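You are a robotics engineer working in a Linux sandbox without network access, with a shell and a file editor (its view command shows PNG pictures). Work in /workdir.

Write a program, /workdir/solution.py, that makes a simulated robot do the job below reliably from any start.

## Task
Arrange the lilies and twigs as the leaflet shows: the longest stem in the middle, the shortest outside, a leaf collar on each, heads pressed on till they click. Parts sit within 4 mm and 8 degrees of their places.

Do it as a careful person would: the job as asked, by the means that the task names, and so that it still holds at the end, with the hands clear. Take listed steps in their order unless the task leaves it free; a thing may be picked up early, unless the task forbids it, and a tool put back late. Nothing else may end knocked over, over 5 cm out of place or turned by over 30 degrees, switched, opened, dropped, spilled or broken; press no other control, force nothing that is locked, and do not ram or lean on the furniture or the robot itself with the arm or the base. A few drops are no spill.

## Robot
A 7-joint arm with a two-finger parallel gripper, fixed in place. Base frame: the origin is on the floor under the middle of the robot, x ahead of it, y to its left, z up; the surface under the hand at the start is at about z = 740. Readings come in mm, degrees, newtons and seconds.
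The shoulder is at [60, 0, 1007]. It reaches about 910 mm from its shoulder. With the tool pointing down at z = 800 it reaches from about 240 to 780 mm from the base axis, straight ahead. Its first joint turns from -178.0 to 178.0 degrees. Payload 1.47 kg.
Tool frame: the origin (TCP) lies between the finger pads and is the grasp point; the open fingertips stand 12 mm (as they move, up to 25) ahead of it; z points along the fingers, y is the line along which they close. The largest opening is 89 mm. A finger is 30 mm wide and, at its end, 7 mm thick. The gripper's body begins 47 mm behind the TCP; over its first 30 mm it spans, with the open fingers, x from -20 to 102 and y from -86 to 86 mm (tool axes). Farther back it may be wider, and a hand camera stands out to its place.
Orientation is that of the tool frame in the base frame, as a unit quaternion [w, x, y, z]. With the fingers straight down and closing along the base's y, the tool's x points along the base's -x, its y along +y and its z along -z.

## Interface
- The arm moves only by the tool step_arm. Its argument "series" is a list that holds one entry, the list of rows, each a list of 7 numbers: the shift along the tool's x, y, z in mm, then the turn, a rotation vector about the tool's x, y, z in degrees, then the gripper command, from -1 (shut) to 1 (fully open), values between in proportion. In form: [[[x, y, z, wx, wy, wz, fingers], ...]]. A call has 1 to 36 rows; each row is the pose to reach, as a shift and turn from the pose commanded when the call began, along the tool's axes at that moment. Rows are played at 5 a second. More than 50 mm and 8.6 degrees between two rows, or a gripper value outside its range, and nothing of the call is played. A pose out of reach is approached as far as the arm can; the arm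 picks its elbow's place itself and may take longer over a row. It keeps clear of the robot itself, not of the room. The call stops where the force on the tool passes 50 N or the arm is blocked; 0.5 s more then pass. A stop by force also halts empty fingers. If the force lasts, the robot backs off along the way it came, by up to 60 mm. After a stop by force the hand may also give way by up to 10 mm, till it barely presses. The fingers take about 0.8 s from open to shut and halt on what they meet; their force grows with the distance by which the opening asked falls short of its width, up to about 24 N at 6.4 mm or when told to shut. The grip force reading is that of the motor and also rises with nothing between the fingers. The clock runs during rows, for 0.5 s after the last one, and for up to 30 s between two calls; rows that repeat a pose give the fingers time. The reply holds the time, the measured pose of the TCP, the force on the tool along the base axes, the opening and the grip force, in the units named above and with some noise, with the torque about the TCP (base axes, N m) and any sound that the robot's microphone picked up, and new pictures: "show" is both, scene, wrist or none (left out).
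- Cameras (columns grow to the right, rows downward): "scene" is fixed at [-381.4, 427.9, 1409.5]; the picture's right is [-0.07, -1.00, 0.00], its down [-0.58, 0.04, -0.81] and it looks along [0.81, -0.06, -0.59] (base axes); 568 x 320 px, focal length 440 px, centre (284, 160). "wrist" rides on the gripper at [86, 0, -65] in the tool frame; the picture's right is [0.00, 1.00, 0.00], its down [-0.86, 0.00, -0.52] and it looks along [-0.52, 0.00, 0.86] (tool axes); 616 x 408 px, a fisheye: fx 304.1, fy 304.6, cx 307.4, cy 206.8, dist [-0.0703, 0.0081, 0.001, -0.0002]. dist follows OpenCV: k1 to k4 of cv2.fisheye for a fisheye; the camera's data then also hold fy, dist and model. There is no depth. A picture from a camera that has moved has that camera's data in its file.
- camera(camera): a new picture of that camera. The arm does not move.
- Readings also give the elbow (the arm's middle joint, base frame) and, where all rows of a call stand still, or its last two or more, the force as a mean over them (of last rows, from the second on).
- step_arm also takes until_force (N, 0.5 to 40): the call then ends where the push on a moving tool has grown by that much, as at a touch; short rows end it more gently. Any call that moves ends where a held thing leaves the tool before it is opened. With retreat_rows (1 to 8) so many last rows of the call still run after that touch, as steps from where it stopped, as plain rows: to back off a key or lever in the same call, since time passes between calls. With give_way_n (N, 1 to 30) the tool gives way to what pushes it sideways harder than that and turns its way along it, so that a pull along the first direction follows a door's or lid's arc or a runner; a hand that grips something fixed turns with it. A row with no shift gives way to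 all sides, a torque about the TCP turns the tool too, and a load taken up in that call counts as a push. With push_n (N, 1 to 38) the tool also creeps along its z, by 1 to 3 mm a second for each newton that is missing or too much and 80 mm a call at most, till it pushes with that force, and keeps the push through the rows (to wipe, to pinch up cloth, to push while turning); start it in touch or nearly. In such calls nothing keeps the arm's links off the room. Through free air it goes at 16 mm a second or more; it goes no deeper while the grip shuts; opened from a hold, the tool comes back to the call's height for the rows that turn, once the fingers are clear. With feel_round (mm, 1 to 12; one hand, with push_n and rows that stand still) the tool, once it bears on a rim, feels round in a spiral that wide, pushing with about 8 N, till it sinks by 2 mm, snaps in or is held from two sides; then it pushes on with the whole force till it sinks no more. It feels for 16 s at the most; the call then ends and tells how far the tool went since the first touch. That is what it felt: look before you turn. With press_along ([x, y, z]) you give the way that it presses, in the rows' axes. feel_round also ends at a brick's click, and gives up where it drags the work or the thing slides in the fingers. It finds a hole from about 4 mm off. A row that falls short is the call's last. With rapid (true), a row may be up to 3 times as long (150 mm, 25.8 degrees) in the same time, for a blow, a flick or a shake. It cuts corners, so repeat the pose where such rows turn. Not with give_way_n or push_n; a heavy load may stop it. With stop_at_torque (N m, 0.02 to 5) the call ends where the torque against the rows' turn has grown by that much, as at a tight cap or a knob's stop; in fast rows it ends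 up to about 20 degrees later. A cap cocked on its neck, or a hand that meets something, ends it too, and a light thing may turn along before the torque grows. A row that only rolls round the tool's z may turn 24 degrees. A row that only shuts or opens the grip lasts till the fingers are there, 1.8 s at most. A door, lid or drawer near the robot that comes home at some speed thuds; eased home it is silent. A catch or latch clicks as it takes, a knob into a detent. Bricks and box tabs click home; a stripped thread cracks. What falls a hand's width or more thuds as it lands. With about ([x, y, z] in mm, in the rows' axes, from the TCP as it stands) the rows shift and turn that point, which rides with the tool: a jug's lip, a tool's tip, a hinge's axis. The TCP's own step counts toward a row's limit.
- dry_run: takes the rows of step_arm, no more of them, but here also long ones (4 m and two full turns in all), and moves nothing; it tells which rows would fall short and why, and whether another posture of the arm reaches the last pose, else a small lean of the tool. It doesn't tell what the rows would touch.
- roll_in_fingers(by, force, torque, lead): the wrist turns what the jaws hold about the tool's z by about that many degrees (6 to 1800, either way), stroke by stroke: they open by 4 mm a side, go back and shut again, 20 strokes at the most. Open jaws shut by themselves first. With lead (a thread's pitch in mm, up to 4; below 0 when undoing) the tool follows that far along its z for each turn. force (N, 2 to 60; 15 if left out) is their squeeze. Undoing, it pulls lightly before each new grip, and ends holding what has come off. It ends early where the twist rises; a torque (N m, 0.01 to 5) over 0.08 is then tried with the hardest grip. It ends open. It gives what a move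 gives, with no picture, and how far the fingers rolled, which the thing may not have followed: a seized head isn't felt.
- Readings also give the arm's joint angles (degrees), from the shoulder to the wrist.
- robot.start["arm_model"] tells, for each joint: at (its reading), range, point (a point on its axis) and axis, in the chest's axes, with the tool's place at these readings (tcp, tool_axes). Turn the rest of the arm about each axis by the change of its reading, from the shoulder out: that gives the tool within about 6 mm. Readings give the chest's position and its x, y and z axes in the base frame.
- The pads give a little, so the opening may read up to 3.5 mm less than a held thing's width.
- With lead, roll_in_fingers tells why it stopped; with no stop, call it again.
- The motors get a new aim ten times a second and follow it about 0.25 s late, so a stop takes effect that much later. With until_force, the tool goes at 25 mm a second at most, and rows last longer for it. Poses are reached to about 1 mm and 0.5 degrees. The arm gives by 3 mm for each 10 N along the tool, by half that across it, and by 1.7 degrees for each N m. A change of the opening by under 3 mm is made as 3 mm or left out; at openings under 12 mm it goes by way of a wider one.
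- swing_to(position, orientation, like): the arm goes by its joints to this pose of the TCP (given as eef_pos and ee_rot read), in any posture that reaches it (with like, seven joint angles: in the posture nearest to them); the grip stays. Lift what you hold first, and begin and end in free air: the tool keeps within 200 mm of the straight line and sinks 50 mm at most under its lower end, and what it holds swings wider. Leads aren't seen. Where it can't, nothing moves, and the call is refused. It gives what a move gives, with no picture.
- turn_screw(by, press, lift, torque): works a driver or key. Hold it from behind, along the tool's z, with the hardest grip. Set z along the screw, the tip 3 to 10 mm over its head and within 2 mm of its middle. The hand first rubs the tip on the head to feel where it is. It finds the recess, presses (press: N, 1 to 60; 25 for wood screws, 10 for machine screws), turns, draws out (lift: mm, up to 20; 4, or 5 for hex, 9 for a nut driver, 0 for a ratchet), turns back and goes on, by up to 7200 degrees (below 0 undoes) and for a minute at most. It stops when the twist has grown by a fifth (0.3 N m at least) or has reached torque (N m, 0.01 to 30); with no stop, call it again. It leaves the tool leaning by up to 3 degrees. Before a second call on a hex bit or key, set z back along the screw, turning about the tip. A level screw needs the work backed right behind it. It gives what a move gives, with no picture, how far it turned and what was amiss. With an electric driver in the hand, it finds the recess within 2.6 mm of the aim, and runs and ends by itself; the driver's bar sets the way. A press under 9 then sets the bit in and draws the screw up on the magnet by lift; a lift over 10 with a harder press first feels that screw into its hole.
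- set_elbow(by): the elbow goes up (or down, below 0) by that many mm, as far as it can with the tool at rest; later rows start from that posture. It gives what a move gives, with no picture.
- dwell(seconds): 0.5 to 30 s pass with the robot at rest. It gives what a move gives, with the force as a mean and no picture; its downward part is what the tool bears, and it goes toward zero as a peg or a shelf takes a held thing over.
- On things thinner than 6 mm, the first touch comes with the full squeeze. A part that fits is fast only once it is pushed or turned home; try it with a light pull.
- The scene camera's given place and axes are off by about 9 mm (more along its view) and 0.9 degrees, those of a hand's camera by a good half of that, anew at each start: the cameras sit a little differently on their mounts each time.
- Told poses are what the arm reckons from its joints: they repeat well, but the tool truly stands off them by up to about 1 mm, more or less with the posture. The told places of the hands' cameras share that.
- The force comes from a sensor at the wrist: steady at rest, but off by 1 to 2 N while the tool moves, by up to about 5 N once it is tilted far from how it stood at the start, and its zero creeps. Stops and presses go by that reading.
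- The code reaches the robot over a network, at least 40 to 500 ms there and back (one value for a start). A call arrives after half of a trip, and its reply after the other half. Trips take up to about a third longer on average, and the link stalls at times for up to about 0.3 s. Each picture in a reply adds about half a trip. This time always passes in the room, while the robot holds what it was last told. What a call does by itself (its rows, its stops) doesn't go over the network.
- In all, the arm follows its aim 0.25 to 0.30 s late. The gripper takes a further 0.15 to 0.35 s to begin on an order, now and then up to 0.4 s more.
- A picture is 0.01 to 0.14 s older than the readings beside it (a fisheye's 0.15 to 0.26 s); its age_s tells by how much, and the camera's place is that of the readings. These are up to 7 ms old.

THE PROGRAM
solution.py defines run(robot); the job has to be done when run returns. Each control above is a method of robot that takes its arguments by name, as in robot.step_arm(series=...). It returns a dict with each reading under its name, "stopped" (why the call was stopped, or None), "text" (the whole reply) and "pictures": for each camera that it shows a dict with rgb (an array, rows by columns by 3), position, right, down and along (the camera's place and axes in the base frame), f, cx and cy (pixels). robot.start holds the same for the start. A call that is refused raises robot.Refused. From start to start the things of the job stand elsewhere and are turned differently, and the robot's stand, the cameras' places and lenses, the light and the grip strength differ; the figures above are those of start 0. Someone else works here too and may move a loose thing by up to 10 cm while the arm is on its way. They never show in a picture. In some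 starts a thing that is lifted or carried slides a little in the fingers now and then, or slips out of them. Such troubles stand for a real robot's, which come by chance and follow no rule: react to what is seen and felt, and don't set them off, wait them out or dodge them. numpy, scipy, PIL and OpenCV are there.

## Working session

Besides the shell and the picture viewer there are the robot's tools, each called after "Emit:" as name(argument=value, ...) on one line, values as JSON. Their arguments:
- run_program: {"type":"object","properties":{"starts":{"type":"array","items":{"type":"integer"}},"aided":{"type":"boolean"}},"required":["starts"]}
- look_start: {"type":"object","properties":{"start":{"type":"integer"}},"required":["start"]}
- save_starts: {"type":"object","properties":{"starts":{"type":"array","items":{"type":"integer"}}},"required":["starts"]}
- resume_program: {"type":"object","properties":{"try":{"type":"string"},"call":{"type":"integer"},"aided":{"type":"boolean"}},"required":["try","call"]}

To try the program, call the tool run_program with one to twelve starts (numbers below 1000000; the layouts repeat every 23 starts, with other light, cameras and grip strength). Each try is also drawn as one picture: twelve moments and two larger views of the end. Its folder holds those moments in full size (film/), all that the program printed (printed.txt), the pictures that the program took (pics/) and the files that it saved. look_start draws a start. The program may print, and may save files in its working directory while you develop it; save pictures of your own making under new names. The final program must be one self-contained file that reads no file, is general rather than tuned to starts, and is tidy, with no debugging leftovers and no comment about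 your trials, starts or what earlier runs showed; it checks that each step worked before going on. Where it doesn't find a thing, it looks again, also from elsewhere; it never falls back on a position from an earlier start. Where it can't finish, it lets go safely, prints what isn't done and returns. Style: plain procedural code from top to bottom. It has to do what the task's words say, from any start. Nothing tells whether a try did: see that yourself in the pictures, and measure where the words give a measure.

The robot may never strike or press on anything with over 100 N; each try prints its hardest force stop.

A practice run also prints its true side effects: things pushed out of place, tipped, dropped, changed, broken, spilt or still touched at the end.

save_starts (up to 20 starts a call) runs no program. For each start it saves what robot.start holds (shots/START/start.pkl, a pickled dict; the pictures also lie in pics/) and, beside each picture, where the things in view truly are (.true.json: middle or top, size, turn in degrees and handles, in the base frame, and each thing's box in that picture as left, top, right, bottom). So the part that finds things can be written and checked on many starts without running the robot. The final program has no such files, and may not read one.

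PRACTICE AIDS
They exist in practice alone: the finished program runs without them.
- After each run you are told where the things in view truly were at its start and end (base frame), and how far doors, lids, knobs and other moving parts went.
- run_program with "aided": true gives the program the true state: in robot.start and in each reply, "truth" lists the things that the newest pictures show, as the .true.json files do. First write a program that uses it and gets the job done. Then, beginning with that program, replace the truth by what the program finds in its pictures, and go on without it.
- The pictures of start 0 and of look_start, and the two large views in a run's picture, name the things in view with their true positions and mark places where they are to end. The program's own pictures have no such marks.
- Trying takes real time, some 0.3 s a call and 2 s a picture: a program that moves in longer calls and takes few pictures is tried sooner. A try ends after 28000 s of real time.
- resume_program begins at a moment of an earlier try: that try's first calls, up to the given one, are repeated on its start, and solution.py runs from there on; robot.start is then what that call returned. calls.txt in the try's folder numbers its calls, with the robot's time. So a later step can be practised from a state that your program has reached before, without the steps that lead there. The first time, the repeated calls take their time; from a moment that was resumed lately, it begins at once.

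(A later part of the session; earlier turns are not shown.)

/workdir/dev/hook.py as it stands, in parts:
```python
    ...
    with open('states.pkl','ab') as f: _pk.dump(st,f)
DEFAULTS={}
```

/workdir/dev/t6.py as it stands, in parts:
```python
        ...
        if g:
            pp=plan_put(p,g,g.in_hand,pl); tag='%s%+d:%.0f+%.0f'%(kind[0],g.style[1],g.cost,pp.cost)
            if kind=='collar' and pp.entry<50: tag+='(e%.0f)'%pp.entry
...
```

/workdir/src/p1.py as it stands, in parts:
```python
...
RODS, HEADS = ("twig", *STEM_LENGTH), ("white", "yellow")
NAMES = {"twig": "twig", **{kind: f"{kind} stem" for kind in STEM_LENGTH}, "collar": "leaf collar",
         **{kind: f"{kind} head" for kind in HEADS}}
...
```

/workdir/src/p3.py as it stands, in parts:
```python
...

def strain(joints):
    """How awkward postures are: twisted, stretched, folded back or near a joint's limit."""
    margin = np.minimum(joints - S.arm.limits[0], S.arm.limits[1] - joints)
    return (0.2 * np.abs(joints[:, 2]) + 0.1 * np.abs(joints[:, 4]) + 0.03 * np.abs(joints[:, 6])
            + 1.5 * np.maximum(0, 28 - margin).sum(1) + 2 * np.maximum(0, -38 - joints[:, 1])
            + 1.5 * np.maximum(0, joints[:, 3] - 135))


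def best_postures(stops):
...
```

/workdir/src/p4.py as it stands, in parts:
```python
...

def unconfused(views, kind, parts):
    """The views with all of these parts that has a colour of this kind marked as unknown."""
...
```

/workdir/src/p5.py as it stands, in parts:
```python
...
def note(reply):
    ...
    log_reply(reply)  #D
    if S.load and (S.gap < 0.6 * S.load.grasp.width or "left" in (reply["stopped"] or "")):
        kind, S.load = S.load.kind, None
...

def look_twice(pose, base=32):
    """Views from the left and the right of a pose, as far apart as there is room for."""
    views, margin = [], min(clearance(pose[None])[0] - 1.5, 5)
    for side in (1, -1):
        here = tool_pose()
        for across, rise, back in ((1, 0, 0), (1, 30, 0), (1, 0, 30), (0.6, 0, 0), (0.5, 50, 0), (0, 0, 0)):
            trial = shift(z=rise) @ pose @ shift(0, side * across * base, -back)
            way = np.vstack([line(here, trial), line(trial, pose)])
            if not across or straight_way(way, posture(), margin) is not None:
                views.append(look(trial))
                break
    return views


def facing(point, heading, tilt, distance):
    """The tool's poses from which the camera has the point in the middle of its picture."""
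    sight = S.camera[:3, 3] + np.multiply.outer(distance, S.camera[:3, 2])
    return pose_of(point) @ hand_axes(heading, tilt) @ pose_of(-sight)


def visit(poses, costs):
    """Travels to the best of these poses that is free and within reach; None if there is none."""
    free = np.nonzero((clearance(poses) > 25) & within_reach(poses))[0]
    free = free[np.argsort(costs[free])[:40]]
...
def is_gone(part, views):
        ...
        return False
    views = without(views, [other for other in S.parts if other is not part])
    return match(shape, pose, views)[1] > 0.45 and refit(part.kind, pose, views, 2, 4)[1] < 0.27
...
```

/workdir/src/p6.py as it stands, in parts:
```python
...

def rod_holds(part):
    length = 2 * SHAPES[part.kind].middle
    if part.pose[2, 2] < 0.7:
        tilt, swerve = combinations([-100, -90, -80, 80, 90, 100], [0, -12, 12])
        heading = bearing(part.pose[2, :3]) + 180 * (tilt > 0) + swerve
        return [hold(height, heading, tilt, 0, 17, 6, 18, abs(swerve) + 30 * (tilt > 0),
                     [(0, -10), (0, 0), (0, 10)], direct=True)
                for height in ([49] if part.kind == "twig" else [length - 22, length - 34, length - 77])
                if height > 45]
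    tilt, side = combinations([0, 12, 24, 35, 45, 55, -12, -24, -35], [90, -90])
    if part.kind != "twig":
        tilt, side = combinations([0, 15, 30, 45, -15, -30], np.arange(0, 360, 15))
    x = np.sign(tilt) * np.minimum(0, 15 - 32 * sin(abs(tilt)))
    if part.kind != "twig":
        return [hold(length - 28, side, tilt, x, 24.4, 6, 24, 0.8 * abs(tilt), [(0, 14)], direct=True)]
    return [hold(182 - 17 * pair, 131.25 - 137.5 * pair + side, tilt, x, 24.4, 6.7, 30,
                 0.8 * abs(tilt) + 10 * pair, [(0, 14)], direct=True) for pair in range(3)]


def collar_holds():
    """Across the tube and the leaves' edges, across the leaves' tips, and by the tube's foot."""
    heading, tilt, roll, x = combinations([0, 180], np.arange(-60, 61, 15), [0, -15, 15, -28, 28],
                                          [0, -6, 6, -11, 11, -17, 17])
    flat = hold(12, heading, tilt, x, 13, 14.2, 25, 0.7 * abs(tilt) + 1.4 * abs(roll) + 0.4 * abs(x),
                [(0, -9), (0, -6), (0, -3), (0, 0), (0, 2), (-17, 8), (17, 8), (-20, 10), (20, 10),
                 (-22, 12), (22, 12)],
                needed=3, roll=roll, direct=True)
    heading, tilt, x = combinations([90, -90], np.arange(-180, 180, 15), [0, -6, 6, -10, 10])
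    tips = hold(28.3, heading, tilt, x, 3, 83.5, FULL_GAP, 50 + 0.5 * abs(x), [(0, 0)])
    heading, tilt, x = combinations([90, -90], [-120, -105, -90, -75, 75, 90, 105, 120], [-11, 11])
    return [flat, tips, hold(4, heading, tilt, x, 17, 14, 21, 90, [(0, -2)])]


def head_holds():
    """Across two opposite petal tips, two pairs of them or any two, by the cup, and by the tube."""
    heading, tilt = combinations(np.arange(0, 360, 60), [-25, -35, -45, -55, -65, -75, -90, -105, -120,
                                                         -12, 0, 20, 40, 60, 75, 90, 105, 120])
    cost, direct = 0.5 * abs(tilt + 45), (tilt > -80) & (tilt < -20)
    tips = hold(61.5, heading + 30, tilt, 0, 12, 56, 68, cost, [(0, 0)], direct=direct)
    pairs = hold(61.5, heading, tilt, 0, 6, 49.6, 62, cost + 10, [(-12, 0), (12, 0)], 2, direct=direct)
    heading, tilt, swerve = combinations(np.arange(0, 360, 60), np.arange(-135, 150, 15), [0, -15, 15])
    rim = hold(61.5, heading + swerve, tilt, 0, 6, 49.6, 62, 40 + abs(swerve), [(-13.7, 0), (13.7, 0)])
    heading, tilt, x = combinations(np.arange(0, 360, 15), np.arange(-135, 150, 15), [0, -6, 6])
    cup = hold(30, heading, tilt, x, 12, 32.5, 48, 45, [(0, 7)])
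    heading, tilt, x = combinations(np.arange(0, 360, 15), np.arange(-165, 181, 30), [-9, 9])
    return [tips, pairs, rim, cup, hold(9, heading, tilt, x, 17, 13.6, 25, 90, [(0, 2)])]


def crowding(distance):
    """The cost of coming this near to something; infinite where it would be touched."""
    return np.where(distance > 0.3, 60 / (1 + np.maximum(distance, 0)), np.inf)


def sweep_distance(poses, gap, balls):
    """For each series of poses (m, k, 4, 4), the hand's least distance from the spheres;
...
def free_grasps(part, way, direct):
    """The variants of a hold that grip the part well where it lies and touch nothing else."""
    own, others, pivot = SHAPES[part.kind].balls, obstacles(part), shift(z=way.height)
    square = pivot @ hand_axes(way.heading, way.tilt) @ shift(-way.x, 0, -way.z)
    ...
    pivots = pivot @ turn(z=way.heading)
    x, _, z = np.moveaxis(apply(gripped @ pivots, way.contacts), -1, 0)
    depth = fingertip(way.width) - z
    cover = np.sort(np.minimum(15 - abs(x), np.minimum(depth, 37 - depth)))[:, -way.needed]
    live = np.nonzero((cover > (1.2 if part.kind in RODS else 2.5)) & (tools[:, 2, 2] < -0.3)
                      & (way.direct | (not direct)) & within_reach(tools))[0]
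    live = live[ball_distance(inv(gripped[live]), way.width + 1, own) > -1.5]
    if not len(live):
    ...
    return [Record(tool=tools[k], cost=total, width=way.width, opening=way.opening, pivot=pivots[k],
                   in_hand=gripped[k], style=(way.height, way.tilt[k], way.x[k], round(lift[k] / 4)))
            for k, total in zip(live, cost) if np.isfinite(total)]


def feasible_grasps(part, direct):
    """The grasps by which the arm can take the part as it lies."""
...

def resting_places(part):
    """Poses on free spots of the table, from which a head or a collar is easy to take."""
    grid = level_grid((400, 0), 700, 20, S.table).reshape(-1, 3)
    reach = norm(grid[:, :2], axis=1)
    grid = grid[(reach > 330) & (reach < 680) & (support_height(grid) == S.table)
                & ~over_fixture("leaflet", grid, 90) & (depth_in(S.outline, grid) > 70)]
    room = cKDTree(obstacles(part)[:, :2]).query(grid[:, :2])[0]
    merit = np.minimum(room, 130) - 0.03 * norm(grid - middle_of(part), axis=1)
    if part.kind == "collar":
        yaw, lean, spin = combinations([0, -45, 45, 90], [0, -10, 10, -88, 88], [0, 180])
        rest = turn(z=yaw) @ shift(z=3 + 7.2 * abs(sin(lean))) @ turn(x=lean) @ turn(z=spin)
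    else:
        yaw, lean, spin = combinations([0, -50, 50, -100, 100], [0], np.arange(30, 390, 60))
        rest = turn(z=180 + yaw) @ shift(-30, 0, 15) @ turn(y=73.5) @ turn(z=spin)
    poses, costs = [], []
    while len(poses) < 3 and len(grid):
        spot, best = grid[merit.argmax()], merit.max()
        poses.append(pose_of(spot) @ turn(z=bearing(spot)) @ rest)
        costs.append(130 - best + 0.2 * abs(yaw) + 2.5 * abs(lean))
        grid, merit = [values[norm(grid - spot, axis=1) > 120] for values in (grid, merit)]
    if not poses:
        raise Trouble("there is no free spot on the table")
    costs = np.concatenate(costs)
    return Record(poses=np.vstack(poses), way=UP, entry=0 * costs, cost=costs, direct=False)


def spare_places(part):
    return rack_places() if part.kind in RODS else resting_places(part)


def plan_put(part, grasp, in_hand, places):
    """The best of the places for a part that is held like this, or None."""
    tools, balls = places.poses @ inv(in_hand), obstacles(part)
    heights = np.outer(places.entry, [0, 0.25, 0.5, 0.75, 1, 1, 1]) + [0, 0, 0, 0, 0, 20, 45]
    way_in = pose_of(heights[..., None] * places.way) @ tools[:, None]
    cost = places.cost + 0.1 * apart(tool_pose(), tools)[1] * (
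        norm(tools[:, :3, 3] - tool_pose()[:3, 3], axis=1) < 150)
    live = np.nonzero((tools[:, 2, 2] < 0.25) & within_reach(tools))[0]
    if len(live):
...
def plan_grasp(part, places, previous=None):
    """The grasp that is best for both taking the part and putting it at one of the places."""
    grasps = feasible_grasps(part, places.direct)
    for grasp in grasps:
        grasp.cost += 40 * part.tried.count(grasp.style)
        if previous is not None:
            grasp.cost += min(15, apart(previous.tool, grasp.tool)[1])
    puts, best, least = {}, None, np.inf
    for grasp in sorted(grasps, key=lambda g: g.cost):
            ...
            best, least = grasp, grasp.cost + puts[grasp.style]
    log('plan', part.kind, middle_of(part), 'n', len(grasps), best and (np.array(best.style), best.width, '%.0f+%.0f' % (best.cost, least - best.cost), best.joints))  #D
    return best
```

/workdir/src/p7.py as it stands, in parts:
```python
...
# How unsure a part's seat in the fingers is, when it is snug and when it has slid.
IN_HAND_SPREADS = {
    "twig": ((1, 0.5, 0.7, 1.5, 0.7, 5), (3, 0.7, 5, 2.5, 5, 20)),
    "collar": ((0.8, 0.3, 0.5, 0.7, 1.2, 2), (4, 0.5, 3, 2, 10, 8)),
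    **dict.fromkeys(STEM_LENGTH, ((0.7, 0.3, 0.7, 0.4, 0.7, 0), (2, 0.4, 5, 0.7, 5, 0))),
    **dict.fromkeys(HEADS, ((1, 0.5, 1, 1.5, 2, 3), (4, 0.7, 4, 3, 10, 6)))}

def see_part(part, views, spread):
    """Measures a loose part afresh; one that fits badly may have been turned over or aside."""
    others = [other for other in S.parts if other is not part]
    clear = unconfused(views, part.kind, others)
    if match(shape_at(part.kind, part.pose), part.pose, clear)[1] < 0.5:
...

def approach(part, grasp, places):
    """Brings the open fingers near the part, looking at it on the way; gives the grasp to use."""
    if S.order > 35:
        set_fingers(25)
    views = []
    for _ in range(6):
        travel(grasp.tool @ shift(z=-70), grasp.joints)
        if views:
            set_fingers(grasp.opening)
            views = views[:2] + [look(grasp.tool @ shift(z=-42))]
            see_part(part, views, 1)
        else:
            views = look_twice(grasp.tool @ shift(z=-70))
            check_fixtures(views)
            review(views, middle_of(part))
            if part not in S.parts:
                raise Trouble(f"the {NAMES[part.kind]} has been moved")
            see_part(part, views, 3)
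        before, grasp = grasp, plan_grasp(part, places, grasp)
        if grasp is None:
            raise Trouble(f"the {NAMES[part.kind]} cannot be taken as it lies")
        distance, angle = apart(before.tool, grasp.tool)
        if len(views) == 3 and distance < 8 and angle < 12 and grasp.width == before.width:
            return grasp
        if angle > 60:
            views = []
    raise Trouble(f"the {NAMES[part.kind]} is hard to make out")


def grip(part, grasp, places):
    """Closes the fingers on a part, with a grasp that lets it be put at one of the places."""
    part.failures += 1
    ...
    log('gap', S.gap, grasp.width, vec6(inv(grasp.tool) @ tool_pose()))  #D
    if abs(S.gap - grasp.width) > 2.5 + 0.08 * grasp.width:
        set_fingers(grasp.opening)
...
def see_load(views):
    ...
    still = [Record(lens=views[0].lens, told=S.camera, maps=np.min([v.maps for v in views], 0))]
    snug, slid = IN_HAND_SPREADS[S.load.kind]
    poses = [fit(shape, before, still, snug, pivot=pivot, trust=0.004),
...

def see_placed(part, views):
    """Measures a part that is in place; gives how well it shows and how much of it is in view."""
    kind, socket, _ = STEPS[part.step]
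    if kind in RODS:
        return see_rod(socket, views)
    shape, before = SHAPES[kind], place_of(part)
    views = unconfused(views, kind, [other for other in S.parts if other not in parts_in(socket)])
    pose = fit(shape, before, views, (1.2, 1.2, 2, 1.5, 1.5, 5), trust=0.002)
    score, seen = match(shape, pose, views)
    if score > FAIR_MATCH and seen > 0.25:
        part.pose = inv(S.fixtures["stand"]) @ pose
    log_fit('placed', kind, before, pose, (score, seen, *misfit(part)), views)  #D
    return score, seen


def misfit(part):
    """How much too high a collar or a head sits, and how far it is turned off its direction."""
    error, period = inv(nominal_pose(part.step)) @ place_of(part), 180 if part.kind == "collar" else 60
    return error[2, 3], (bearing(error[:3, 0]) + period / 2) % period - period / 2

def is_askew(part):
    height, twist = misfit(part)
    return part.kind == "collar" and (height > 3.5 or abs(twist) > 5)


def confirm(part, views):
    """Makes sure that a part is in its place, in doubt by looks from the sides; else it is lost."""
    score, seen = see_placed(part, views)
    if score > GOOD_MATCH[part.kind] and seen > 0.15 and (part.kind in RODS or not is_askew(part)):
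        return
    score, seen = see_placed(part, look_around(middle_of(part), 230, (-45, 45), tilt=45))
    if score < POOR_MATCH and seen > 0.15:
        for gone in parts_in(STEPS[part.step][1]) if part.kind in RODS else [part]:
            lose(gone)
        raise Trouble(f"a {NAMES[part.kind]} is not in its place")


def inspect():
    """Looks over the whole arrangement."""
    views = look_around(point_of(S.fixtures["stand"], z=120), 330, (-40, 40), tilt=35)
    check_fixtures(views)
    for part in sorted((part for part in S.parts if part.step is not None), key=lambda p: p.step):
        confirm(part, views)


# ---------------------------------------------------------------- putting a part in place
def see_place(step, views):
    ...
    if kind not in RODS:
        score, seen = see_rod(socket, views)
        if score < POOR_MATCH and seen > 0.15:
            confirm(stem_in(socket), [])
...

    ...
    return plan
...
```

```bash
cd /workdir; rm -rf src_v2; cp -r src src_v2; cat > dev/ed.py <<'E'
import re
def sub(f,a,b,n=1):
    p=f'/workdir/src/{f}.py'; s=open(p).read()
    assert s.count(a)>=1,(f,a[:70]); assert n==0 or s.count(a)==n,(f,a[:70],s.count(a))
    open(p,'w').write(s.replace(a,b))
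def fn(f,name,new):
    """replaces the top-level function by new text"""
    p=f'/workdir/src/{f}.py'; s=open(p).read()
    m=re.search(r'^def %s\(.*?(?=^\n\n(?=\S)|\Z)'%name,s,re.S|re.M); assert m,name
    new=new.strip('\n')
    open(p,'w').write(s[:m.start()]+new+'\n'+s[m.end():] if new else s[:m.start()]+s[m.end()+2:])
E
cat > /tmp/e.py <<'E'
exec(open('/workdir/dev/ed.py').read())
fn('p3','within_reach','''
def reach_left(poses):
    """How much farther from the shoulder the wrist could go, at these poses of the tool."""
    shoulder, elbow, wrist = S.arm.points[[1, 3, 5]]
    x, y, z = apply(inv(poses), [shoulder])[:, 0].T
    wx, wy, wz = apply(inv(S.arm.tool), [wrist])[0]
    span = norm(elbow - shoulder) + norm(wrist - elbow)
    return span - 3 - np.hypot(np.hypot(x, y) - np.hypot(wx, wy), z - wz)
''')
fn('p3','strain','''
def strain(joints):
    """How awkward postures are: twisted, stretched, folded back or near a joint's limit."""
    margin = np.minimum(joints - S.arm.limits[0], S.arm.limits[1] - joints)
    elbow = joints[:, 3]
    return (np.abs(joints) @ [0, 0, 0.2, 0, 0.1, 0, 0.03] + 2.5 * np.maximum(0, 28 - margin).sum(1)
            + 2 * np.maximum(0, -38 - joints[:, 1]) + 1.5 * np.abs(elbow - np.clip(elbow, 50, 135)))
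''')
sub('p5','& within_reach(poses))','& (reach_left(poses) > 0))')
fn('p5','travel','''
def rise_and_untwist(heading):
    """Goes high over the table and takes up a plain posture there; tells whether it could."""
    hub = turn(z=heading) @ shift(400, 0, S.table + 480) @ hand_axes(0, 0)
    (joints,), (cost,) = best_postures(hub[None, None])
    if np.isinf(cost) or not route(hub, joints):
        return False
    if np.abs(posture() - joints).max() > 30 and swing_is_free(posture(), joints):
        x, y, z, w = Rotation.from_matrix(hub[:3, :3]).as_quat().tolist()
        log('untwist', posture(), joints)  #D
        with suppress(S.robot.Refused):
            note(S.robot.swing_to(position=hub[:3, 3].tolist(), orientation=[w, x, y, z],
                                  like=joints.tolist()))
    return True


def travel(goal, joints):
    """Brings the tool to the goal in about this posture, clear of all that is known."""
    here = tool_pose()
    distance, angle = apart(here, goal)
    if distance < 150 and angle < 45:
        margin = min(clearance(np.array([here, goal])).min() - 1.5, 5)
        if straight_way(line(here, goal), posture(), margin) is not None:
            return go(goal, rest=0) if distance + angle > 2 else None
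    headings = bearing(np.array([here[:3, 3], unit(here[:3, 3]) + unit(goal[:3, 3]), goal[:3, 3]]))
    if abs(posture()[2]) > 60 and abs(posture()[2] - joints[2]) > 45 and not S.load:
        rise_and_untwist(headings[1])
    if not (route(goal, joints)
            or any(rise_and_untwist(heading) and route(goal, joints) for heading in headings)):
        raise Trouble("there is no free way to the next place")
''')
fn('p5','look_twice','''
def look_twice(pose, base=32):
    """Two views from round a pose, well apart across the line of sight if there is room."""
    margin, sight = min(clearance(pose[None])[0] - 1.5, 5), (pose @ S.camera)[:3, 2]
    views = []
    for x, y, back, rise in ((0, 1, 0, 0), (0, -1, 0, 0), (0, 1, 0, 1), (0, -1, 0, 1), (0, 1, 1, 0),
                             (0, -1, 1, 0), (0, 0, 0, 0), (-1, 0, 1, 0), (1, 0, 0, 0), (0, 0, 2, 0),
                             (0, 1, 0, 2), (0, -1, 0, 2), (0, 0, 0, 2), (0, 0, 0, 3), (0, 0, 3, 0)):
        trial = shift(z=30 * rise) @ pose @ shift(base * x, base * y, -30 * back)
        if views and norm(np.cross(trial[:3, 3] - views[0].tool[:3, 3], sight)) < 0.8 * base:
            continue
        ways = [line(tool_pose(), trial), np.vstack([line(tool_pose(), pose), line(pose, trial)])]
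        for k, way in enumerate(ways):
            if straight_way(np.vstack([way, line(trial, pose)]), posture(), margin) is not None:
                if k:
                    go(pose, rest=0)
                views.append(look(trial))
                break
        if len(views) == 2:
            return views
    return (views or [look(pose)]) + [look(pose)]
''')

# holds
fn('p6','hold','''
def hold(pivot, heading, tilt, x, z, width, opening, cost, contacts, roll=0, direct=False):
    """Variants of one way to grip a part, each given by where the hand stands on the part.

    The pivot, a frame in the part, lies at x and z in the tool. Of each group of contacts (given
    across and along the pivot's z), one has to lie between the pads. A direct grasp is fit for
    putting the part in its place; the others serve to lay it down better."""
    heading, tilt, x, roll, cost, direct = np.broadcast_arrays(heading, tilt, x, roll, cost, direct)
    return Record(pivot=pivot, heading=heading, tilt=tilt, x=x, z=z, roll=roll, width=width,
                  opening=opening, cost=cost.astype(float), direct=direct,
                  contacts=[np.insert(np.array(group, float), 1, 0, axis=1) for group in contacts])
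''')
fn('p6','rod_holds','''
def rod_holds(part):
    """Across a lying rod from above; along a standing one, between the buds if it is a twig."""
    length = 2 * SHAPES[part.kind].middle
    if part.pose[2, 2] < 0.7:
        tilt, swerve = combinations([-100, -90, -80, 80, 90, 100], [0, -12, 12])
        heading = bearing(part.pose[2, :3]) + 180 * (tilt > 0) + swerve
        heights = [49] if part.kind == "twig" else [length - 22, length - 34, length - 77]
        return [hold(shift(z=height), heading, tilt, 0, 17, 6, 18, abs(swerve) + 30 * (tilt > 0),
                     [[(0, -10), (0, 0), (0, 10)]], direct=True)
                for height in heights if height > 45]
    tilt, side = combinations([0, 12, 24, 35, 45, 55, -12, -24, -35], [90, -90])
    if part.kind != "twig":
        tilt, side = combinations([0, 15, 30, 45, -15, -30], np.arange(0, 360, 15))
    x = np.sign(tilt) * np.minimum(0, 15 - 32 * sin(abs(tilt)))
    if part.kind != "twig":
        return [hold(shift(z=length - 28), side, tilt, x, 24.4, 6, 24, 0.8 * abs(tilt), [[(0, 14)]],
                     direct=True)]
    return [hold(shift(z=182 - 17 * pair), 131.25 - 137.5 * pair + side, tilt, x, 24.4, 6.7, 30,
                 0.8 * abs(tilt) + 10 * pair, [[(0, 14)]], direct=True) for pair in range(3)]
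''')
fn('p6','collar_holds','''
def collar_holds():
    """Across the tube, a leaf's edges, both leaves' tips, the tube's foot, and a leaf's faces."""
    heading, tilt, roll, x = combinations([0, 180], np.arange(-60, 61, 15), [0, -15, 15, -28, 28],
                                          [0, -4, 4, -8, 8, -11, 11, -17, 17])
    cost = 0.7 * abs(tilt) + 1.4 * abs(roll) + 0.4 * abs(x)
    edges = [(-17, 8), (17, 8), (-21, 11), (21, 11)]
    holds = [hold(shift(z=12), heading, tilt, x, 13, 14, 25, cost,
                  [[(0, -2), (0, 1)], [(0, -9), (0, -5), *edges]], roll, direct=True),
             hold(shift(z=12), heading, tilt, x, 13, 14.4, 25, cost + 50, [edges[2:]], roll)]
    heading, tilt, x = combinations([90, -90], np.arange(-180, 180, 15), [0, -6, 6, -10, 10])
    holds.append(hold(shift(z=28.3), heading, tilt, x, 3, 83.5, FULL_GAP, 50 + 0.5 * abs(x), [[(0, 0)]]))
    heading, tilt, x = combinations([90, -90], [-120, -105, -90, -75, 75, 90, 105, 120], [-11, 11])
    holds.append(hold(shift(z=4), heading, tilt, x, 17, 14, 21, 90, [[(0, -2)]]))
    heading, tilt, x = combinations([0, 180], np.arange(-45, 46, 15), [-12, -8, 8, 12])
    return holds + [hold(turn(z=leaf) @ shift(32, 0, 28) @ turn(x=side), heading, tilt, x, 18, 3, 16,
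                         80 + 0.3 * abs(tilt), [[(0, 0)]])
                    for leaf in (0, 180) for side in (90, -90)]
''')
fn('p6','head_holds','''
def head_holds():
    """Across two opposite petal tips, two pairs of them or any two, by the cup, and by the tube."""
    heading, tilt = combinations(np.arange(0, 360, 60), [-25, -35, -45, -55, -65, -75, -90, -105,
                                                         -120, -12, 0, 20, 40, 60, 75, 90, 105, 120])
    top, cost, direct = shift(z=61.5), 0.5 * abs(tilt + 45), (tilt > -80) & (tilt < -20)
    tips = hold(top, heading + 30, tilt, 0, 12, 56, 68, cost, [[(0, 0)]], direct=direct)
    pairs = hold(top, heading, tilt, 0, 6, 49.6, 62, cost + 10, [[(-12, 0)], [(12, 0)]], direct=direct)
    heading, tilt, swerve = combinations(np.arange(0, 360, 60), np.arange(-135, 150, 15), [0, -15, 15])
    rim = hold(top, heading + swerve, tilt, 0, 6, 49.6, 62, 40 + abs(swerve), [[(-13.7, 0), (13.7, 0)]])
    heading, tilt, x = combinations(np.arange(0, 360, 15), np.arange(-135, 150, 15), [0, -6, 6])
    cup = hold(shift(z=30), heading, tilt, x, 12, 33, 48, 45, [[(0, 7)]])
    heading, tilt, x = combinations(np.arange(0, 360, 15), np.arange(-165, 181, 30), [-9, 9])
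    return [tips, pairs, rim, cup, hold(shift(z=9), heading, tilt, x, 17, 13.6, 25, 90, [[(0, 2)]])]


def pad_cover(points, gap):
    """How far inside the pads' outline the best of these points (m, n, 3) of the tool lies."""
    depth = fingertip(gap) - points[..., 2]
    return np.minimum(15 - abs(points[..., 0]), np.minimum(depth, 37 - depth)).max(1)
''')
sub('p6','obstacles(part), shift(z=way.height)','obstacles(part), way.pivot')
sub('p6','''    x, _, z = np.moveaxis(apply(gripped @ pivots, way.contacts), -1, 0)
    depth = fingertip(way.width) - z
    cover = np.sort(np.minimum(15 - abs(x), np.minimum(depth, 37 - depth)))[:, -way.needed]
''','''    cover = np.min([pad_cover(apply(gripped @ pivots, group), way.width) for group in way.contacts], 0)
''')
sub('p6','''& within_reach(tools))[0]
    live = live[ball_distance(inv(gripped[live]), way.width + 1, own) > -1.5]''','''& (reach_left(tools) > 0))[0]
    live = live[ball_distance(inv(gripped[live]), max(way.width + 1, 6), own) > -1.5]''')
sub('p6','in_hand=gripped[k], style=(way.height, way.tilt[k], way.x[k], round(lift[k] / 4)))','''in_hand=gripped[k],
                   style=(pivot[2, 3], way.width, way.tilt[k], way.x[k], round(lift[k] / 4)))''')
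fn('p6','feasible_grasps','''
def feasible_grasps(part, direct, previous=None):
    """The grasps by which the arm can take the part as it lies.

    Kinds of grasp that were tried on it cost more, and so does a change from the previous plan."""
    ways = rod_holds(part) if part.kind in RODS else head_holds() if part.kind in HEADS else collar_holds()
    grasps = []
    for way in ways:
        found = free_grasps(part, way, direct) if way.direct.any() or not direct else []
        for grasp in found:
            grasp.cost += 40 * part.tried.count(grasp.style)
            if previous:
                grasp.cost += min(30, sum(apart(previous.tool, grasp.tool)))
        grasps += sorted(found, key=lambda grasp: grasp.cost)[:70]
    if not grasps:
        return []
    tools = np.array([grasp.tool for grasp in grasps])
    stops = np.stack([tools @ shift(z=-70), tools, shift(z=55) @ tools], 1)
    for grasp, joints, effort in zip(grasps, *best_postures(stops)):
        grasp.joints, grasp.cost = joints, grasp.cost + effort
    return [grasp for grasp in grasps if np.isfinite(grasp.cost)]
''')
sub('p6','''    grasps = feasible_grasps(part, places.direct)
    for grasp in grasps:
        grasp.cost += 40 * part.tried.count(grasp.style)
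        if previous is not None:
            grasp.cost += min(15, apart(previous.tool, grasp.tool)[1])
''','''    grasps = feasible_grasps(part, places.direct, previous)
''')
sub('p6',"(np.array(best.style), best.width, ","(np.array(best.style), ")
sub('p6','''    heights = np.outer(places.entry, [0, 0.25, 0.5, 0.75, 1, 1, 1]) + [0, 0, 0, 0, 0, 20, 45]
''','''    spare = reach_left(pose_of(np.outer(places.entry + 45, places.way)) @ tools)
    heights = (np.outer(places.entry, [0, 0.25, 0.5, 0.75, 1, 1, 1])
               + np.outer(np.clip(25 + spare, 20, 45), [0, 0, 0, 0, 0, 0.45, 1]))
''')
sub('p6','(tools[:, 2, 2] < 0.25) & within_reach(tools))','(tools[:, 2, 2] < 0.25) & (reach_left(way_in[:, -1]) > 0))')
sub('p5','S.gap < 0.6 * S.load.grasp.width or','S.gap < 0.7 * S.load.grasp.width - 2.5 or')
E
python /tmp/e.py; grep -n within_reach src/*; sed -i 's/g.style\[1\]/g.style[2]/g' dev/t6.py; sed -i "s/tag='%s%+d:%.0f+%.0f'%(kind\[0\],g.style\[2\],g.cost,pp.cost)/tag='%s%+d\/%d:%.0f+%.0f'%(kind[0],g.style[2],g.style[3],g.cost,pp.cost)/" dev/t6.py
(OMP_NUM_THREADS=1 python dev/t6.py 0 1 2 3 4 5 6 7 8 9 10 > /tmp/t6a.txt 2>&1 &  OMP_NUM_THREADS=1 python dev/t6.py 11 12 13 14 15 16 17 18 19 20 21 22 > /tmp/t6b.txt 2>&1; wait); cat /tmp/t6a.txt /tmp/t6b.txt
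```

```text
0 . . . . . . . . . . . . . c:RELOC-15 w84 c90 r688 . w:RELOC-75 w33 c82 r422 . . w:RELOC-105 w50 c66 r832 t40
1 . . . . . . . . . . . . . c-15/8:110+18 . . y-75/0:130+36 . . t32
2 . . . . . . . . . . . . c:RELOC-30 w84 c80 r613 c:RELOC-30 w14 c180 r628 . . . y:RELOC+90 w50 c59 r789 w:RELOC-105 w50 c59 r887 t35
3 . . . . . . . . . . . . . c:NONE! r717 . w:RELOC-120 w50 c65 r796 . y:RELOC-105 w50 c66 r783 w:RELOC-90 w50 c72 r852 t32
4 . . . . . . . . . . . . . . w-75/0:148+7 . . . . t35
5 . . . . . . . . . c+15/-8:44+106 . c+15/0:49+68 . . . . . y:RELOC-90 w56 c57 r715 . t32
6 . . . . . . . . . . . . . c:NONE! r704 . w:RELOC+45 w50 c71 r583 . . . t34
7 . . . . . . . . . . . . c+15/8:97+25 c:RELOC+0 w14 c109 r766 . . . y:RELOC-105 w56 c69 r808 . t25
8 . . . . . . . . . . c-15/-8:42+98 . . c:RELOC+0 w3 c103 r558 . . . . . t30
9 . . . . . . . . . . . . . c:RELOC-15 w84 c77 r554 . . . y:RELOC-105 w50 c65 r446 w:RELOC-60 w50 c61 r874 t32
10 . . . . . . . . . . . . . . w-25/0:121+10 . . . . t27
11 . . . . . . . . . . . . . . . . . y:RELOC-105 w56 c70 r790 . t35
12 . . . . . . . . . . . . . . . . . . . t32
13 . . . . . . . . . . c+15/-8:40+103 . c+15/-8:41+69 c:RELOC+0 w84 c78 r623 . . y-75/0:95+20 y:RELOC-90 w33 c74 r818 . t37
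14 . . . . . . . . . . . . c+45/4:63+63 . . . . . . t28
15 . . . . . . . . . . c+15/-8:63+54 . c+15/-8:60+50 c:RELOC+0 w84 c78 r576 . . . . . t34
16 . . . . . . . . . . . c-15/8:91+19 . . . . . y:RELOC-90 w56 c54 r697 . t26
17 . . . . . . . . . . . . . . . . . y-65/0:32+117 w:RELOC-75 w56 c40 r713 t24
18 . . . . . . . . . . c:RELOC+15 w84 c134 r451 . . c:RELOC+30 w84 c78 r842 . . . . . t32
19 . . . . . . . . . . . c+15/8:95+18 . c:NONE! r675 . . . . w:RELOC-105 w50 c66 r760 t32
20 . . . . . . . . . . . c+15/-8:115+42 . . . . . y:RELOC-75 w50 c65 r804 . t24
21 . . . . . . . . . . . . . c:RELOC+90 w84 c120 r458 . . . . w:RELOC-90 w50 c177 r440 t33
22 . . . . . . . . . . . . . . . . . . w:RELOC-90 w33 c64 r813 t27
```

```bash
cd /workdir; cat > dev/t15.py <<'E'
# ideal-spot put feasibility for collars and heads
exec(open('/workdir/dev/t6.py').read().split("if __name__")[0])
for s in map(int,sys.argv[1:]):
    fake(s); out=[]; t=time.time(); ideal={}
    for k in ('collar','white'):
        p=loose_parts(k)[0]; pl=resting_places(p); ideal[k]=pl.poses[0]
    S.parts=[]
    for step,(kind,sock,_) in enumerate(STEPS):
        p=Record(kind=kind,pose=None,step=None,tried=[],failures=0)
        if kind not in RODS:
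            p.pose=ideal['collar'] @ shift(z=-2.5) if kind=='collar' else shift(z=-2)@ideal['white']; S.parts.append(p); pl=places_for(step); g=plan_grasp(p,pl)
            if g:
                pp=plan_put(p,g,g.in_hand,pl); tag='%s%+d/%d:%.0f+%.0f'%(kind[0],g.style[2],g.style[3],g.cost,pp.cost)
                if kind=='collar' and pp.entry<50: tag+='(e%.0f)'%pp.entry
                if g.cost+pp.cost<90: tag='.'
            else: tag='NONE'
            out.append(tag); S.parts.remove(p)
        p.pose=inv(S.fixtures['stand'])@nominal_pose(step); p.step=step; S.parts.append(p)
    st=S.fixtures['stand']; print(s,'r%.0f rel%.0f'%(norm(st[:2,3]),(bearing(st[:3,1])-bearing(st[:3,3])+180)%360-180),' '.join(out),flush=True)
E
(OMP_NUM_THREADS=1 python dev/t15.py 0 1 2 3 4 5 6 7 8 9 10 > /tmp/t6a.txt 2>&1 &  OMP_NUM_THREADS=1 python dev/t15.py 11 12 13 14 15 16 17 18 19 20 21 22 > /tmp/t6b.txt 2>&1; wait); cat /tmp/t6a.txt /tmp/t6b.txt
```

```text
0 r533 rel-8 . . . . . . . . . .
1 r473 rel14 . . . . . . . . . .
2 r628 rel-139 . . . . . . . . . .
3 r615 rel-175 . . . . . . . . . .
4 r440 rel6 . . . . . . . . . .
5 r388 rel40 c+15/-8:33+109 . c+15/0:37+69 . . . . . . .
6 r592 rel7 . . . . . . . . . .
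7 r524 rel21 . . . . . . . . . .
8 r532 rel-85 . c+15/-8:34+62 . . . . . . . .
9 r420 rel-4 . . . . . . . y-75/0:55+36 . w-75/0:55+49
10 r505 rel-130 . . . . . . . . . .
11 r552 rel4 . . c+15/8:74+26 c+15/8:74+24 . w-65/0:91+9 w-65/0:91+9 y-65/0:91+41 y-65/0:91+27 w-65/0:91+30
12 r537 rel-24 . . . . . . . . . .
13 r463 rel-72 . c+15/-8:40+106 . . . . . . . .
14 r545 rel4 . . . . . . . . . .
15 r414 rel-36 . c+15/-8:33+65 . . . . . . . .
16 r580 rel-171 . . . . . . . . . .
17 r638 rel-179 . . . . . . . . . .
18 r606 rel93 . NONE . . . . . . . .
19 r575 rel1 . . . . . . . . . .
20 r547 rel-29 . . . . . . . . . .
21 r529 rel-9 . . . . . . . . . .
22 r548 rel23 . . . . . . . . . .
```

```bash
cd /workdir; cat > /tmp/e.py <<'E'
exec(open('/workdir/dev/ed.py').read())
sub('p6','''def collar_holds():
    """Across the tube, a leaf's edges, both leaves' tips, the tube's foot, and a leaf's faces."""
''','''def collar_holds(part):
    """Across the tube, a leaf's edges, both leaves' tips, the tube's foot, and a leaf's faces.

    A leaf may roll between the pads, so that grip is no first choice for putting a collar on."""
''')
sub('p6','cost + 50, [edges[2:]], roll)]','cost + 60, [edges[2:]], roll,\n                  direct=bool(part.tried))]')
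sub('p6','''    ways = rod_holds(part) if part.kind in RODS else head_holds() if part.kind in HEADS else collar_holds()
    grasps = []
    for way in ways:
''','''    grasps = []
    for way in (rod_holds(part) if part.kind in RODS else head_holds() if part.kind in HEADS
                else collar_holds(part)):
''')
fn('p6','resting_places','''
def resting_places(part):
    """Poses on free spots of the table from which a head or a collar is easy to take,
    or, failing that, in which it lies as it did."""
    grid = level_grid((400, 0), 700, 20, S.table).reshape(-1, 3)
    reach = norm(grid[:, :2], axis=1)
    grid = grid[(reach > 330) & (reach < 680) & (support_height(grid) == S.table)
                & ~over_fixture("leaflet", grid, 90) & (depth_in(S.outline, grid) > 70)]
    room = cKDTree(obstacles(part)[:, :2]).query(grid[:, :2])[0]
    merit = (np.minimum(room, 130) - 0.03 * norm(grid - middle_of(part), axis=1)
             - 0.25 * np.maximum(0, abs(norm(grid[:, :2], axis=1) - 510) - 80))
    if part.kind == "collar":
        yaw, lean, spin = combinations([0, -45, 45, 90], [0, -10, 10, -88, 88], [0, 180])
        rests = turn(z=yaw) @ shift(z=3 + 7.2 * abs(sin(lean))) @ turn(x=lean) @ turn(z=spin)
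    else:
        yaw, lean, spin = combinations([0, -50, 50, -100, 100], [0], np.arange(30, 390, 60))
        rests = turn(z=180 + yaw) @ shift(-30, 0, 15) @ turn(y=73.5) @ turn(z=spin)
    as_it_lay = turn(z=-bearing(middle_of(part))) @ pose_of(np.zeros(3), part.pose[:3, :3])
    balls = moved_balls(as_it_lay, SHAPES[part.kind].balls)
    as_it_lay = shift(z=4 + (balls[:, 3] - balls[:, 2]).max()) @ as_it_lay
    rests = np.vstack([rests, turn(z=[0, -60, 60]) @ as_it_lay])
    effort = np.r_[0.2 * abs(yaw) + 2.5 * abs(lean), 300, 300, 300]
    poses, costs = [], []
    while len(poses) < 3 and len(grid):
        spot, best = grid[merit.argmax()], merit.max()
        poses.append(pose_of(spot) @ turn(z=bearing(spot)) @ rests)
        costs.append(130 - best + effort)
        grid, merit = [values[norm(grid - spot, axis=1) > 120] for values in (grid, merit)]
    if not poses:
        raise Trouble("there is no free spot on the table")
    costs = np.concatenate(costs)
    return Record(poses=np.vstack(poses), way=UP, entry=0 * costs, cost=costs, direct=False)
''')
fn('p4','unconfused','''
def unconfused(views, part, others):
    """The views with all that hides a part, or has its colour, of these others marked as unknown."""
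    colours, middle = {colour for _, colour in pieces_of(part.kind, np.eye(4))}, middle_of(part)
    pieces = [piece for other in others for piece in pieces_of(other.kind, place_of(other))]

    def confusing(eye):
        return [points for points, colour in pieces if apply(inv(eye), points)[:, 2].min() > 0 and (
            colour in colours or norm(points - eye[:3, 3], axis=1).min() < norm(middle - eye[:3, 3]))]

    return [blank_out(view, confusing(eye_of(view))) for view in views]


def all_but(part):
    return [other for other in S.parts if other is not part]
''')
sub('p5','[other for other in S.parts if other is not part])','all_but(part))')
sub('p7','''    others = [other for other in S.parts if other is not part]
    clear = unconfused(views, part.kind, others)''','''    others = all_but(part)
    clear = unconfused(views, part, others)''')
sub('p4','''def unconfused(views, part, others):
    """The views with all that hides a part, or has its colour, of these others marked as unknown."""
''','''def unconfused(views, part):
    """The views with what of other parts hides this one, or has its colour, marked as unknown."""
''')
sub('p4','for other in others for piece','for other in all_but(part) for piece')
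sub('p7','unconfused(views, part, others)','unconfused(views, part)')
fn('p7','approach','''
def approach(part, grasp, places):
    """Brings the open fingers near the part, looking at it on the way; gives the grasp to use."""
    if S.order > 35:
        set_fingers(25)
    views = []
    for attempt in range(4):
        travel(grasp.tool @ shift(z=-70), grasp.joints)
        if views:
            set_fingers(grasp.opening)
            views = views[:2] + [look(grasp.tool @ shift(z=-42))]
            see_part(part, views, 1)
        else:
            views = look_twice(grasp.tool @ shift(z=-70))
            check_fixtures(views)
            review(views, middle_of(part))
            if part not in S.parts:
                raise Trouble(f"the {NAMES[part.kind]} has been moved")
            see_part(part, views, 3)
        before, grasp = grasp, plan_grasp(part, places, grasp)
        if grasp is None:
            raise Trouble(f"the {NAMES[part.kind]} cannot be taken as it lies")
        distance, angle = apart(before.tool, grasp.tool)
        if len(views) == 3 and distance < 8 and angle < 12 and grasp.width == before.width:
            return grasp
        if angle > 60 and attempt < 2:
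            views = []
    travel(grasp.tool @ shift(z=-70), grasp.joints)
    set_fingers(grasp.opening)
    return grasp
''')
fn('p7','see_rod','')
fn('p7','see_placed','''
def see_placed(part, views):
    """Measures a part that is in place, which may lean a little in its socket.

    A rod takes along what it carries. Gives how well the part shows and how much is in view."""
    kind, socket, _ = STEPS[part.step]
    stand, before, views = S.fixtures["stand"], place_of(part), unconfused(views, part)
    pivot = shift(z=14 - (inv(place_of(stem_in(socket))) @ before)[2, 3])
    spread = (0.7, 0.7, 0, 1.8, 1.8, 0) if kind in RODS else (1, 1, 2, 1.2, 1.2, 5)
    pose = fit(shape_at(kind, before), before, views, spread, pivot=pivot, trust=0.003)
    score, seen = match(shape_at(kind, before), pose, views)
    if score > FAIR_MATCH and seen > 0.2 and pose[:3, 2] @ (stand @ SOCKETS[socket])[:3, 2] > cos(6):
        change = inv(stand) @ pose @ inv(part.pose)
        for moved in parts_in(socket) if kind in RODS else [part]:
            moved.pose = change @ moved.pose
    log_fit('placed%d' % socket, kind, before, pose, (score, seen, *(misfit(part) if kind not in RODS else ())), views)  #D
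    return score, seen
''')
fn('p7','is_askew','''
def is_askew(part):
    if part.kind != "collar" or part.step is None:
        return False
    height, twist = misfit(part)
    return height > 3.5 or abs(twist) > (7 if len(parts_in(STEPS[part.step][1])) > 2 else 5)
''')
fn('p7','confirm','''
def confirm(part, views):
    """Makes sure that a part is in its place, in doubt by looks from the sides; else it is lost."""
    score, seen = see_placed(part, views)
    if score > GOOD_MATCH[part.kind] - 0.08 and seen > 0.15 and not is_askew(part):
        return
    score, seen = see_placed(part, look_around(middle_of(part), 230, (-45, 45), tilt=45))
    if score < 0.26 and seen > 0.15:
        for gone in parts_in(STEPS[part.step][1]) if part.kind in RODS else [part]:
            lose(gone)
        raise Trouble(f"a {NAMES[part.kind]} is not in its place")
''')
fn('p7','inspect','''
def inspect():
    """Looks over the whole arrangement; the stems show by what they carry."""
    views = look_around(point_of(S.fixtures["stand"], z=120), 330, (-40, 40), tilt=35)
    check_fixtures(views)
    for part in [part for part in S.parts if part.kind not in STEM_LENGTH]:
        confirm(part, views)
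''')
sub('p7','''        score, seen = see_rod(socket, views)
''','''        score, seen = see_placed(stem_in(socket), views)
''')
sub('p7','''    if part.kind not in RODS:
        see_rod(STEPS[step][1], views)
''','')
fn('p7','plan_for_load','''
def plan_for_load(places):
    plan = plan_put(S.load, S.load.grasp, S.load.in_hand, places)
    if plan is None:
        S.load.failures += 2
        raise Trouble(f"the {NAMES[S.load.kind]} cannot be put down as it is held")
    return plan
''')
fn('p7','engage','''
def engage(plan):
    """Lowers the part until it has gone in, trying a little aside whenever it meets the rim.

    The trials begin where the last part of its kind went in."""
    kind, aim = S.load.kind, plan.pose
    across = unit(np.cross(plan.way, tool_pose()[:3, 1]))
    sideways = np.array([across, np.cross(plan.way, across)])
    inside = 8 if kind == "collar" else plan.entry - min(12, 0.55 * plan.entry)
    offsets = np.array([(0, 0), (-2, 0), (2, 0), (0, 2), (0, -2), (-4, 0), (4, 0)])
    for offset in sorted(offsets, key=lambda offset: norm(offset - S.offsets[SORTS[kind]])):
        plan.pose = pose_of(offset @ sideways) @ aim
        go(tool_over(plan, plan.entry + 7))
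        free = feel_toward(tool_over(plan, -2), 4.5, 2)
        log('engage', offset, free, 'height %.1f of %.1f' % (height_over(plan), plan.entry), S.reading['force'])  #D
        if height_over(plan) < inside:
            S.offsets[SORTS[kind]] = 0.6 * offset
            return
        go(tool_over(plan, max(plan.entry, height_over(plan)) + 7))
    raise Trouble(f"the {NAMES[kind]} does not go in")
''')
sub('p1','''NAMES = {''','''SORTS = {"twig": "twig", **dict.fromkeys(STEM_LENGTH, "stem"), "collar": "collar",
         **dict.fromkeys(HEADS, "head")}
NAMES = {''')
sub('p7','''IN_HAND_SPREADS = {
    "twig": ((1, 0.5, 0.7, 1.5, 0.7, 5), (3, 0.7, 5, 2.5, 5, 20)),
    "collar": ((0.8, 0.3, 0.5, 0.7, 1.2, 2), (4, 0.5, 3, 2, 10, 8)),
    **dict.fromkeys(STEM_LENGTH, ((0.7, 0.3, 0.7, 0.4, 0.7, 0), (2, 0.4, 5, 0.7, 5, 0))),
    **dict.fromkeys(HEADS, ((1, 0.5, 1, 1.5, 2, 3), (4, 0.7, 4, 3, 10, 6)))}''','''IN_HAND_SPREADS = {"twig": ((1, 0.5, 0.7, 1.5, 0.7, 5), (3, 0.7, 5, 2.5, 5, 20)),
                   "stem": ((0.7, 0.3, 0.7, 0.4, 0.7, 0), (2, 0.4, 5, 0.7, 5, 0)),
                   "collar": ((0.8, 0.3, 0.5, 0.7, 1.2, 2), (4, 0.5, 3, 4, 10, 8)),
                   "head": ((1, 0.5, 1, 1.5, 2, 3), (4, 0.7, 4, 3, 10, 6))}''')
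sub('p7','IN_HAND_SPREADS[S.load.kind]','IN_HAND_SPREADS[SORTS[S.load.kind]]')
sub('p7','''    part = let_go(plan)
    part.failures, part.tried = 0, []
''','''    let_go(plan).failures = 0
''')
fn('p7','askew_collars','''
def askew_collars():
    return [part for part in S.parts if is_askew(part)]
''')
sub('p7','''    S.floor = S.table + 280
''','''    S.floor, S.offsets = S.table + 280, dict.fromkeys(SORTS.values(), 0)
''')
sub('p7','if abs(S.gap - grasp.width) > 2.5 + 0.08 * grasp.width:','if abs(S.gap - grasp.width) > 2.5 + 0.08 * grasp.width:')
E
python /tmp/e.py; sed -i "s/^DEFAULTS={}/DEFAULTS={'offsets':dict.fromkeys(SORTS.values(),0)}/" dev/hook.py; python build.py; python dev/lint.py
cat > /tmp/a.py <<'E'
exec(open('/workdir/dev/st.py').read())
def log_fit(tag,kind,before,after,score,views): print('   new',tag,kind,vec6(inv(before)@after).round(1),np.round(score,2))
d=state(21,23,779); FS=[f for f in rfits(d) if 779<f['call']<872]
seen=None
for F in FS:
    V=rviews(d,F); print(F['call'],F['tag'],F['kind'],len(V),vec6(inv(F['before'])@F['after']).round(1),np.round(F['score'],2))
    if F['tag']=='stand': continue
    p=min([p for p in S.parts if p.kind==F['kind']],key=lambda p:norm(place_of(p)[:3,3]-F['before'][:3,3]))
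    if p.kind not in STEM_LENGTH: see_placed(p,V)
E
OMP_NUM_THREADS=1 python /tmp/a.py
```

```text
2249 lines
unused local strips in blade
unused local ring in patches_of
unused local lip in sockets_shape
unused local out in sockets_shape
unused local column in sample
unused local stack in sample
unused local knots in arm_distance
unused local pegs in find_fixture
unused local top in first_survey
unused local heading in rod_holds
unused local pivots in free_grasps
unused ['DEFAULTS', 'log_grasps', 'run', 'stem_shape']
785 rod5 twig 4 [-1.5 -0.  -0.  -0.1  0.3 -0. ] [0.59 1.  ]
   new placed5 twig [-1.1  0.8  0.   0.   0.2 -0. ] [0.6  0.97]
785 rod6 twig 4 [-0.1  0.6 -0.   0.4 -0.2 -0. ] [0.64 1.  ]
   new placed6 twig [-0.   0.8  0.   0.5 -0.3  0. ] [0.65 0.97]
785 rod7 twig 4 [-0.1  0.1  0.   0.4  0.5 -0. ] [0.56 1.  ]
   new placed7 twig [-0.1  0.1  0.   0.5  0.5 -0. ] [0.58 0.96]
785 rod8 twig 4 [ 0.6 -0.9  0.  -0.3 -0.5 -0. ] [0.68 0.95]
   new placed8 twig [ 0.8 -0.6  0.  -0.2 -0.5 -0. ] [0.68 0.93]
785 rod2 long 4 [-0.5 -0.6  0.   1.9 -1.1 -0. ] [0.85 0.04]
791 rod2 long 4 [ 0.6  0.7 -0.   0.2  1.3  0. ] [0.86 0.02]
791 rod1 medium 4 [-1.  -0.4  0.   1.8 -1.1 -0. ] [0.84 0.05]
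797 rod1 medium 4 [ 0.7  1.2 -0.  -1.8 -1.5  0. ] [0.67 0.01]
797 rod3 medium 4 [-1.  -0.   0.   0.5 -3.   0. ] [0.37 0.06]
803 rod3 medium 4 [ 0.5  2.  -0.1  0.2 -3.3 -0. ] [0.8  0.02]
803 rod0 short 4 [-0.5  0.2 -0.   0.   0.  -0. ] [0. 0.]
810 rod0 short 4 [-0.5  0.2 -0.   0.   0.  -0. ] [0. 0.]
810 rod4 short 4 [-0.1  0.5 -0.   0.   0.   0. ] [0. 0.]
818 rod4 short 4 [-0.1  0.5 -0.   0.   0.   0. ] [0. 0.]
818 placed collar 4 [-4.2 -0.9  1.9  2.  -0.1  0.6] [ 0.49  0.65  2.13 -0.53]
   new placed0 collar [-3.2 -0.7  1.   1.2 -2.7 -0.5] [ 0.89  0.17  0.22 -1.15]
827 placed collar 4 [-0.6  0.7 -1.5 -0.7 -0.1 -0.6] [ 0.46  1.    0.69 -1.16]
   new placed0 collar [-3.4 -0.3  0.1  0.7 -2.6 -0.6] [ 0.86  0.28  0.37 -1.78]
827 placed collar 4 [ 0.8  0.2 -2.2  0.1  1.5  3.2] [ 0.5   0.73 -0.48  2.02]
   new placed4 collar [ 1.1  0.4 -2.1  0.1  1.1  3. ] [ 0.89  0.13  1.78 -1.15]
835 placed collar 4 [ 0.6  0.1 -0.4 -0.7 -2.  -0.8] [ 0.42  1.   -0.86  1.25]
   new placed4 collar [ 1.1  0.4 -1.1 -0.1 -0.   2.2] [ 0.87  0.19  1.78 -1.15]
835 placed collar 4 [ 3.1  1.5 -0.9 -0.   0.   5.2] [0.6  0.8  0.49 5.23]
   new placed1 collar [ 1.9 -2.1 -0.6  1.6  0.7  4.5] [0.89 0.25 0.75 4.35]
846 placed collar 4 [ 0.7 -1.5 -1.  -3.2  0.1 -0.8] [ 0.38  1.   -0.49  4.42]
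   new placed1 collar [-0.2 -0.1 -1.4 -0.  -0.  -0.3] [ 0.81  0.23 -0.68  4.03]
846 placed collar 4 [ 3.3 -6.4 -0.6  4.1  2.8  1. ] [0.48 0.83 0.39 1.04]
   new placed3 collar [-1.   0.6 -1.  -0.5 -0.6  0.3] [0.89 0.22 0.22 0.11]
857 placed collar 4 [ 0.6 -0.4 -1.1 -0.4  0.2 -1. ] [ 0.54  1.   -0.8   0.06]
   new placed3 collar [-0.2  0.3 -1.1  0.1  0.3  0.1] [ 0.87  0.23 -0.86  0.2 ]
857 placed collar 4 [ 2.4  3.1 -2.3 -0.5  1.3 -0.7] [ 0.34  0.95 -0.97  0.15]
   new placed2 collar [-0.1  0.9 -0.2 -0.5  0.  -0.5] [0.92 0.19 1.33 0.85]
865 placed collar 4 [-0.1 -0.1  0.8 -0.6  1.3  0.4] [ 0.42  0.98 -0.14  0.5 ]
   new placed2 collar [-0.2  0.9  0.3 -0.5  0.  -0. ] [0.92 0.18 1.33 0.85]
865 placed white 4 [-1.6 -0.7  2.1 -0.3 -0.   1.4] [0.61 0.86 1.45 1.79]
   new placed0 white [-1.2 -0.3  1.8 -0.  -0.5  1.4] [0.73 0.58 1.16 1.8 ]
865 placed white 4 [ 1.3  0.8  0.5 -0.  -1.2  1.3] [0.61 0.76 0.93 1.33]
   new placed4 white [ 0.2  0.8  0.1 -0.2 -0.2  1.5] [0.74 0.52 0.54 1.52]
865 placed yellow 4 [ 0.5 -4.6 -0.2  1.2  0.6  2.6] [0.7  0.66 0.32 1.88]
   new placed1 yellow [-2.8  0.1  0.2 -0.1 -1.3  2.9] [0.73 0.33 0.74 2.12]
865 placed yellow 4 [-0.4  2.5 -1.6  0.8 -1.7  6.6] [0.18 0.69 0.77 1.26]
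   new placed3 yellow [-0.4 -1.3 -1.9  0.6 -0.1 -0.1] [ 0.75  0.34 -1.13  1.39]
```

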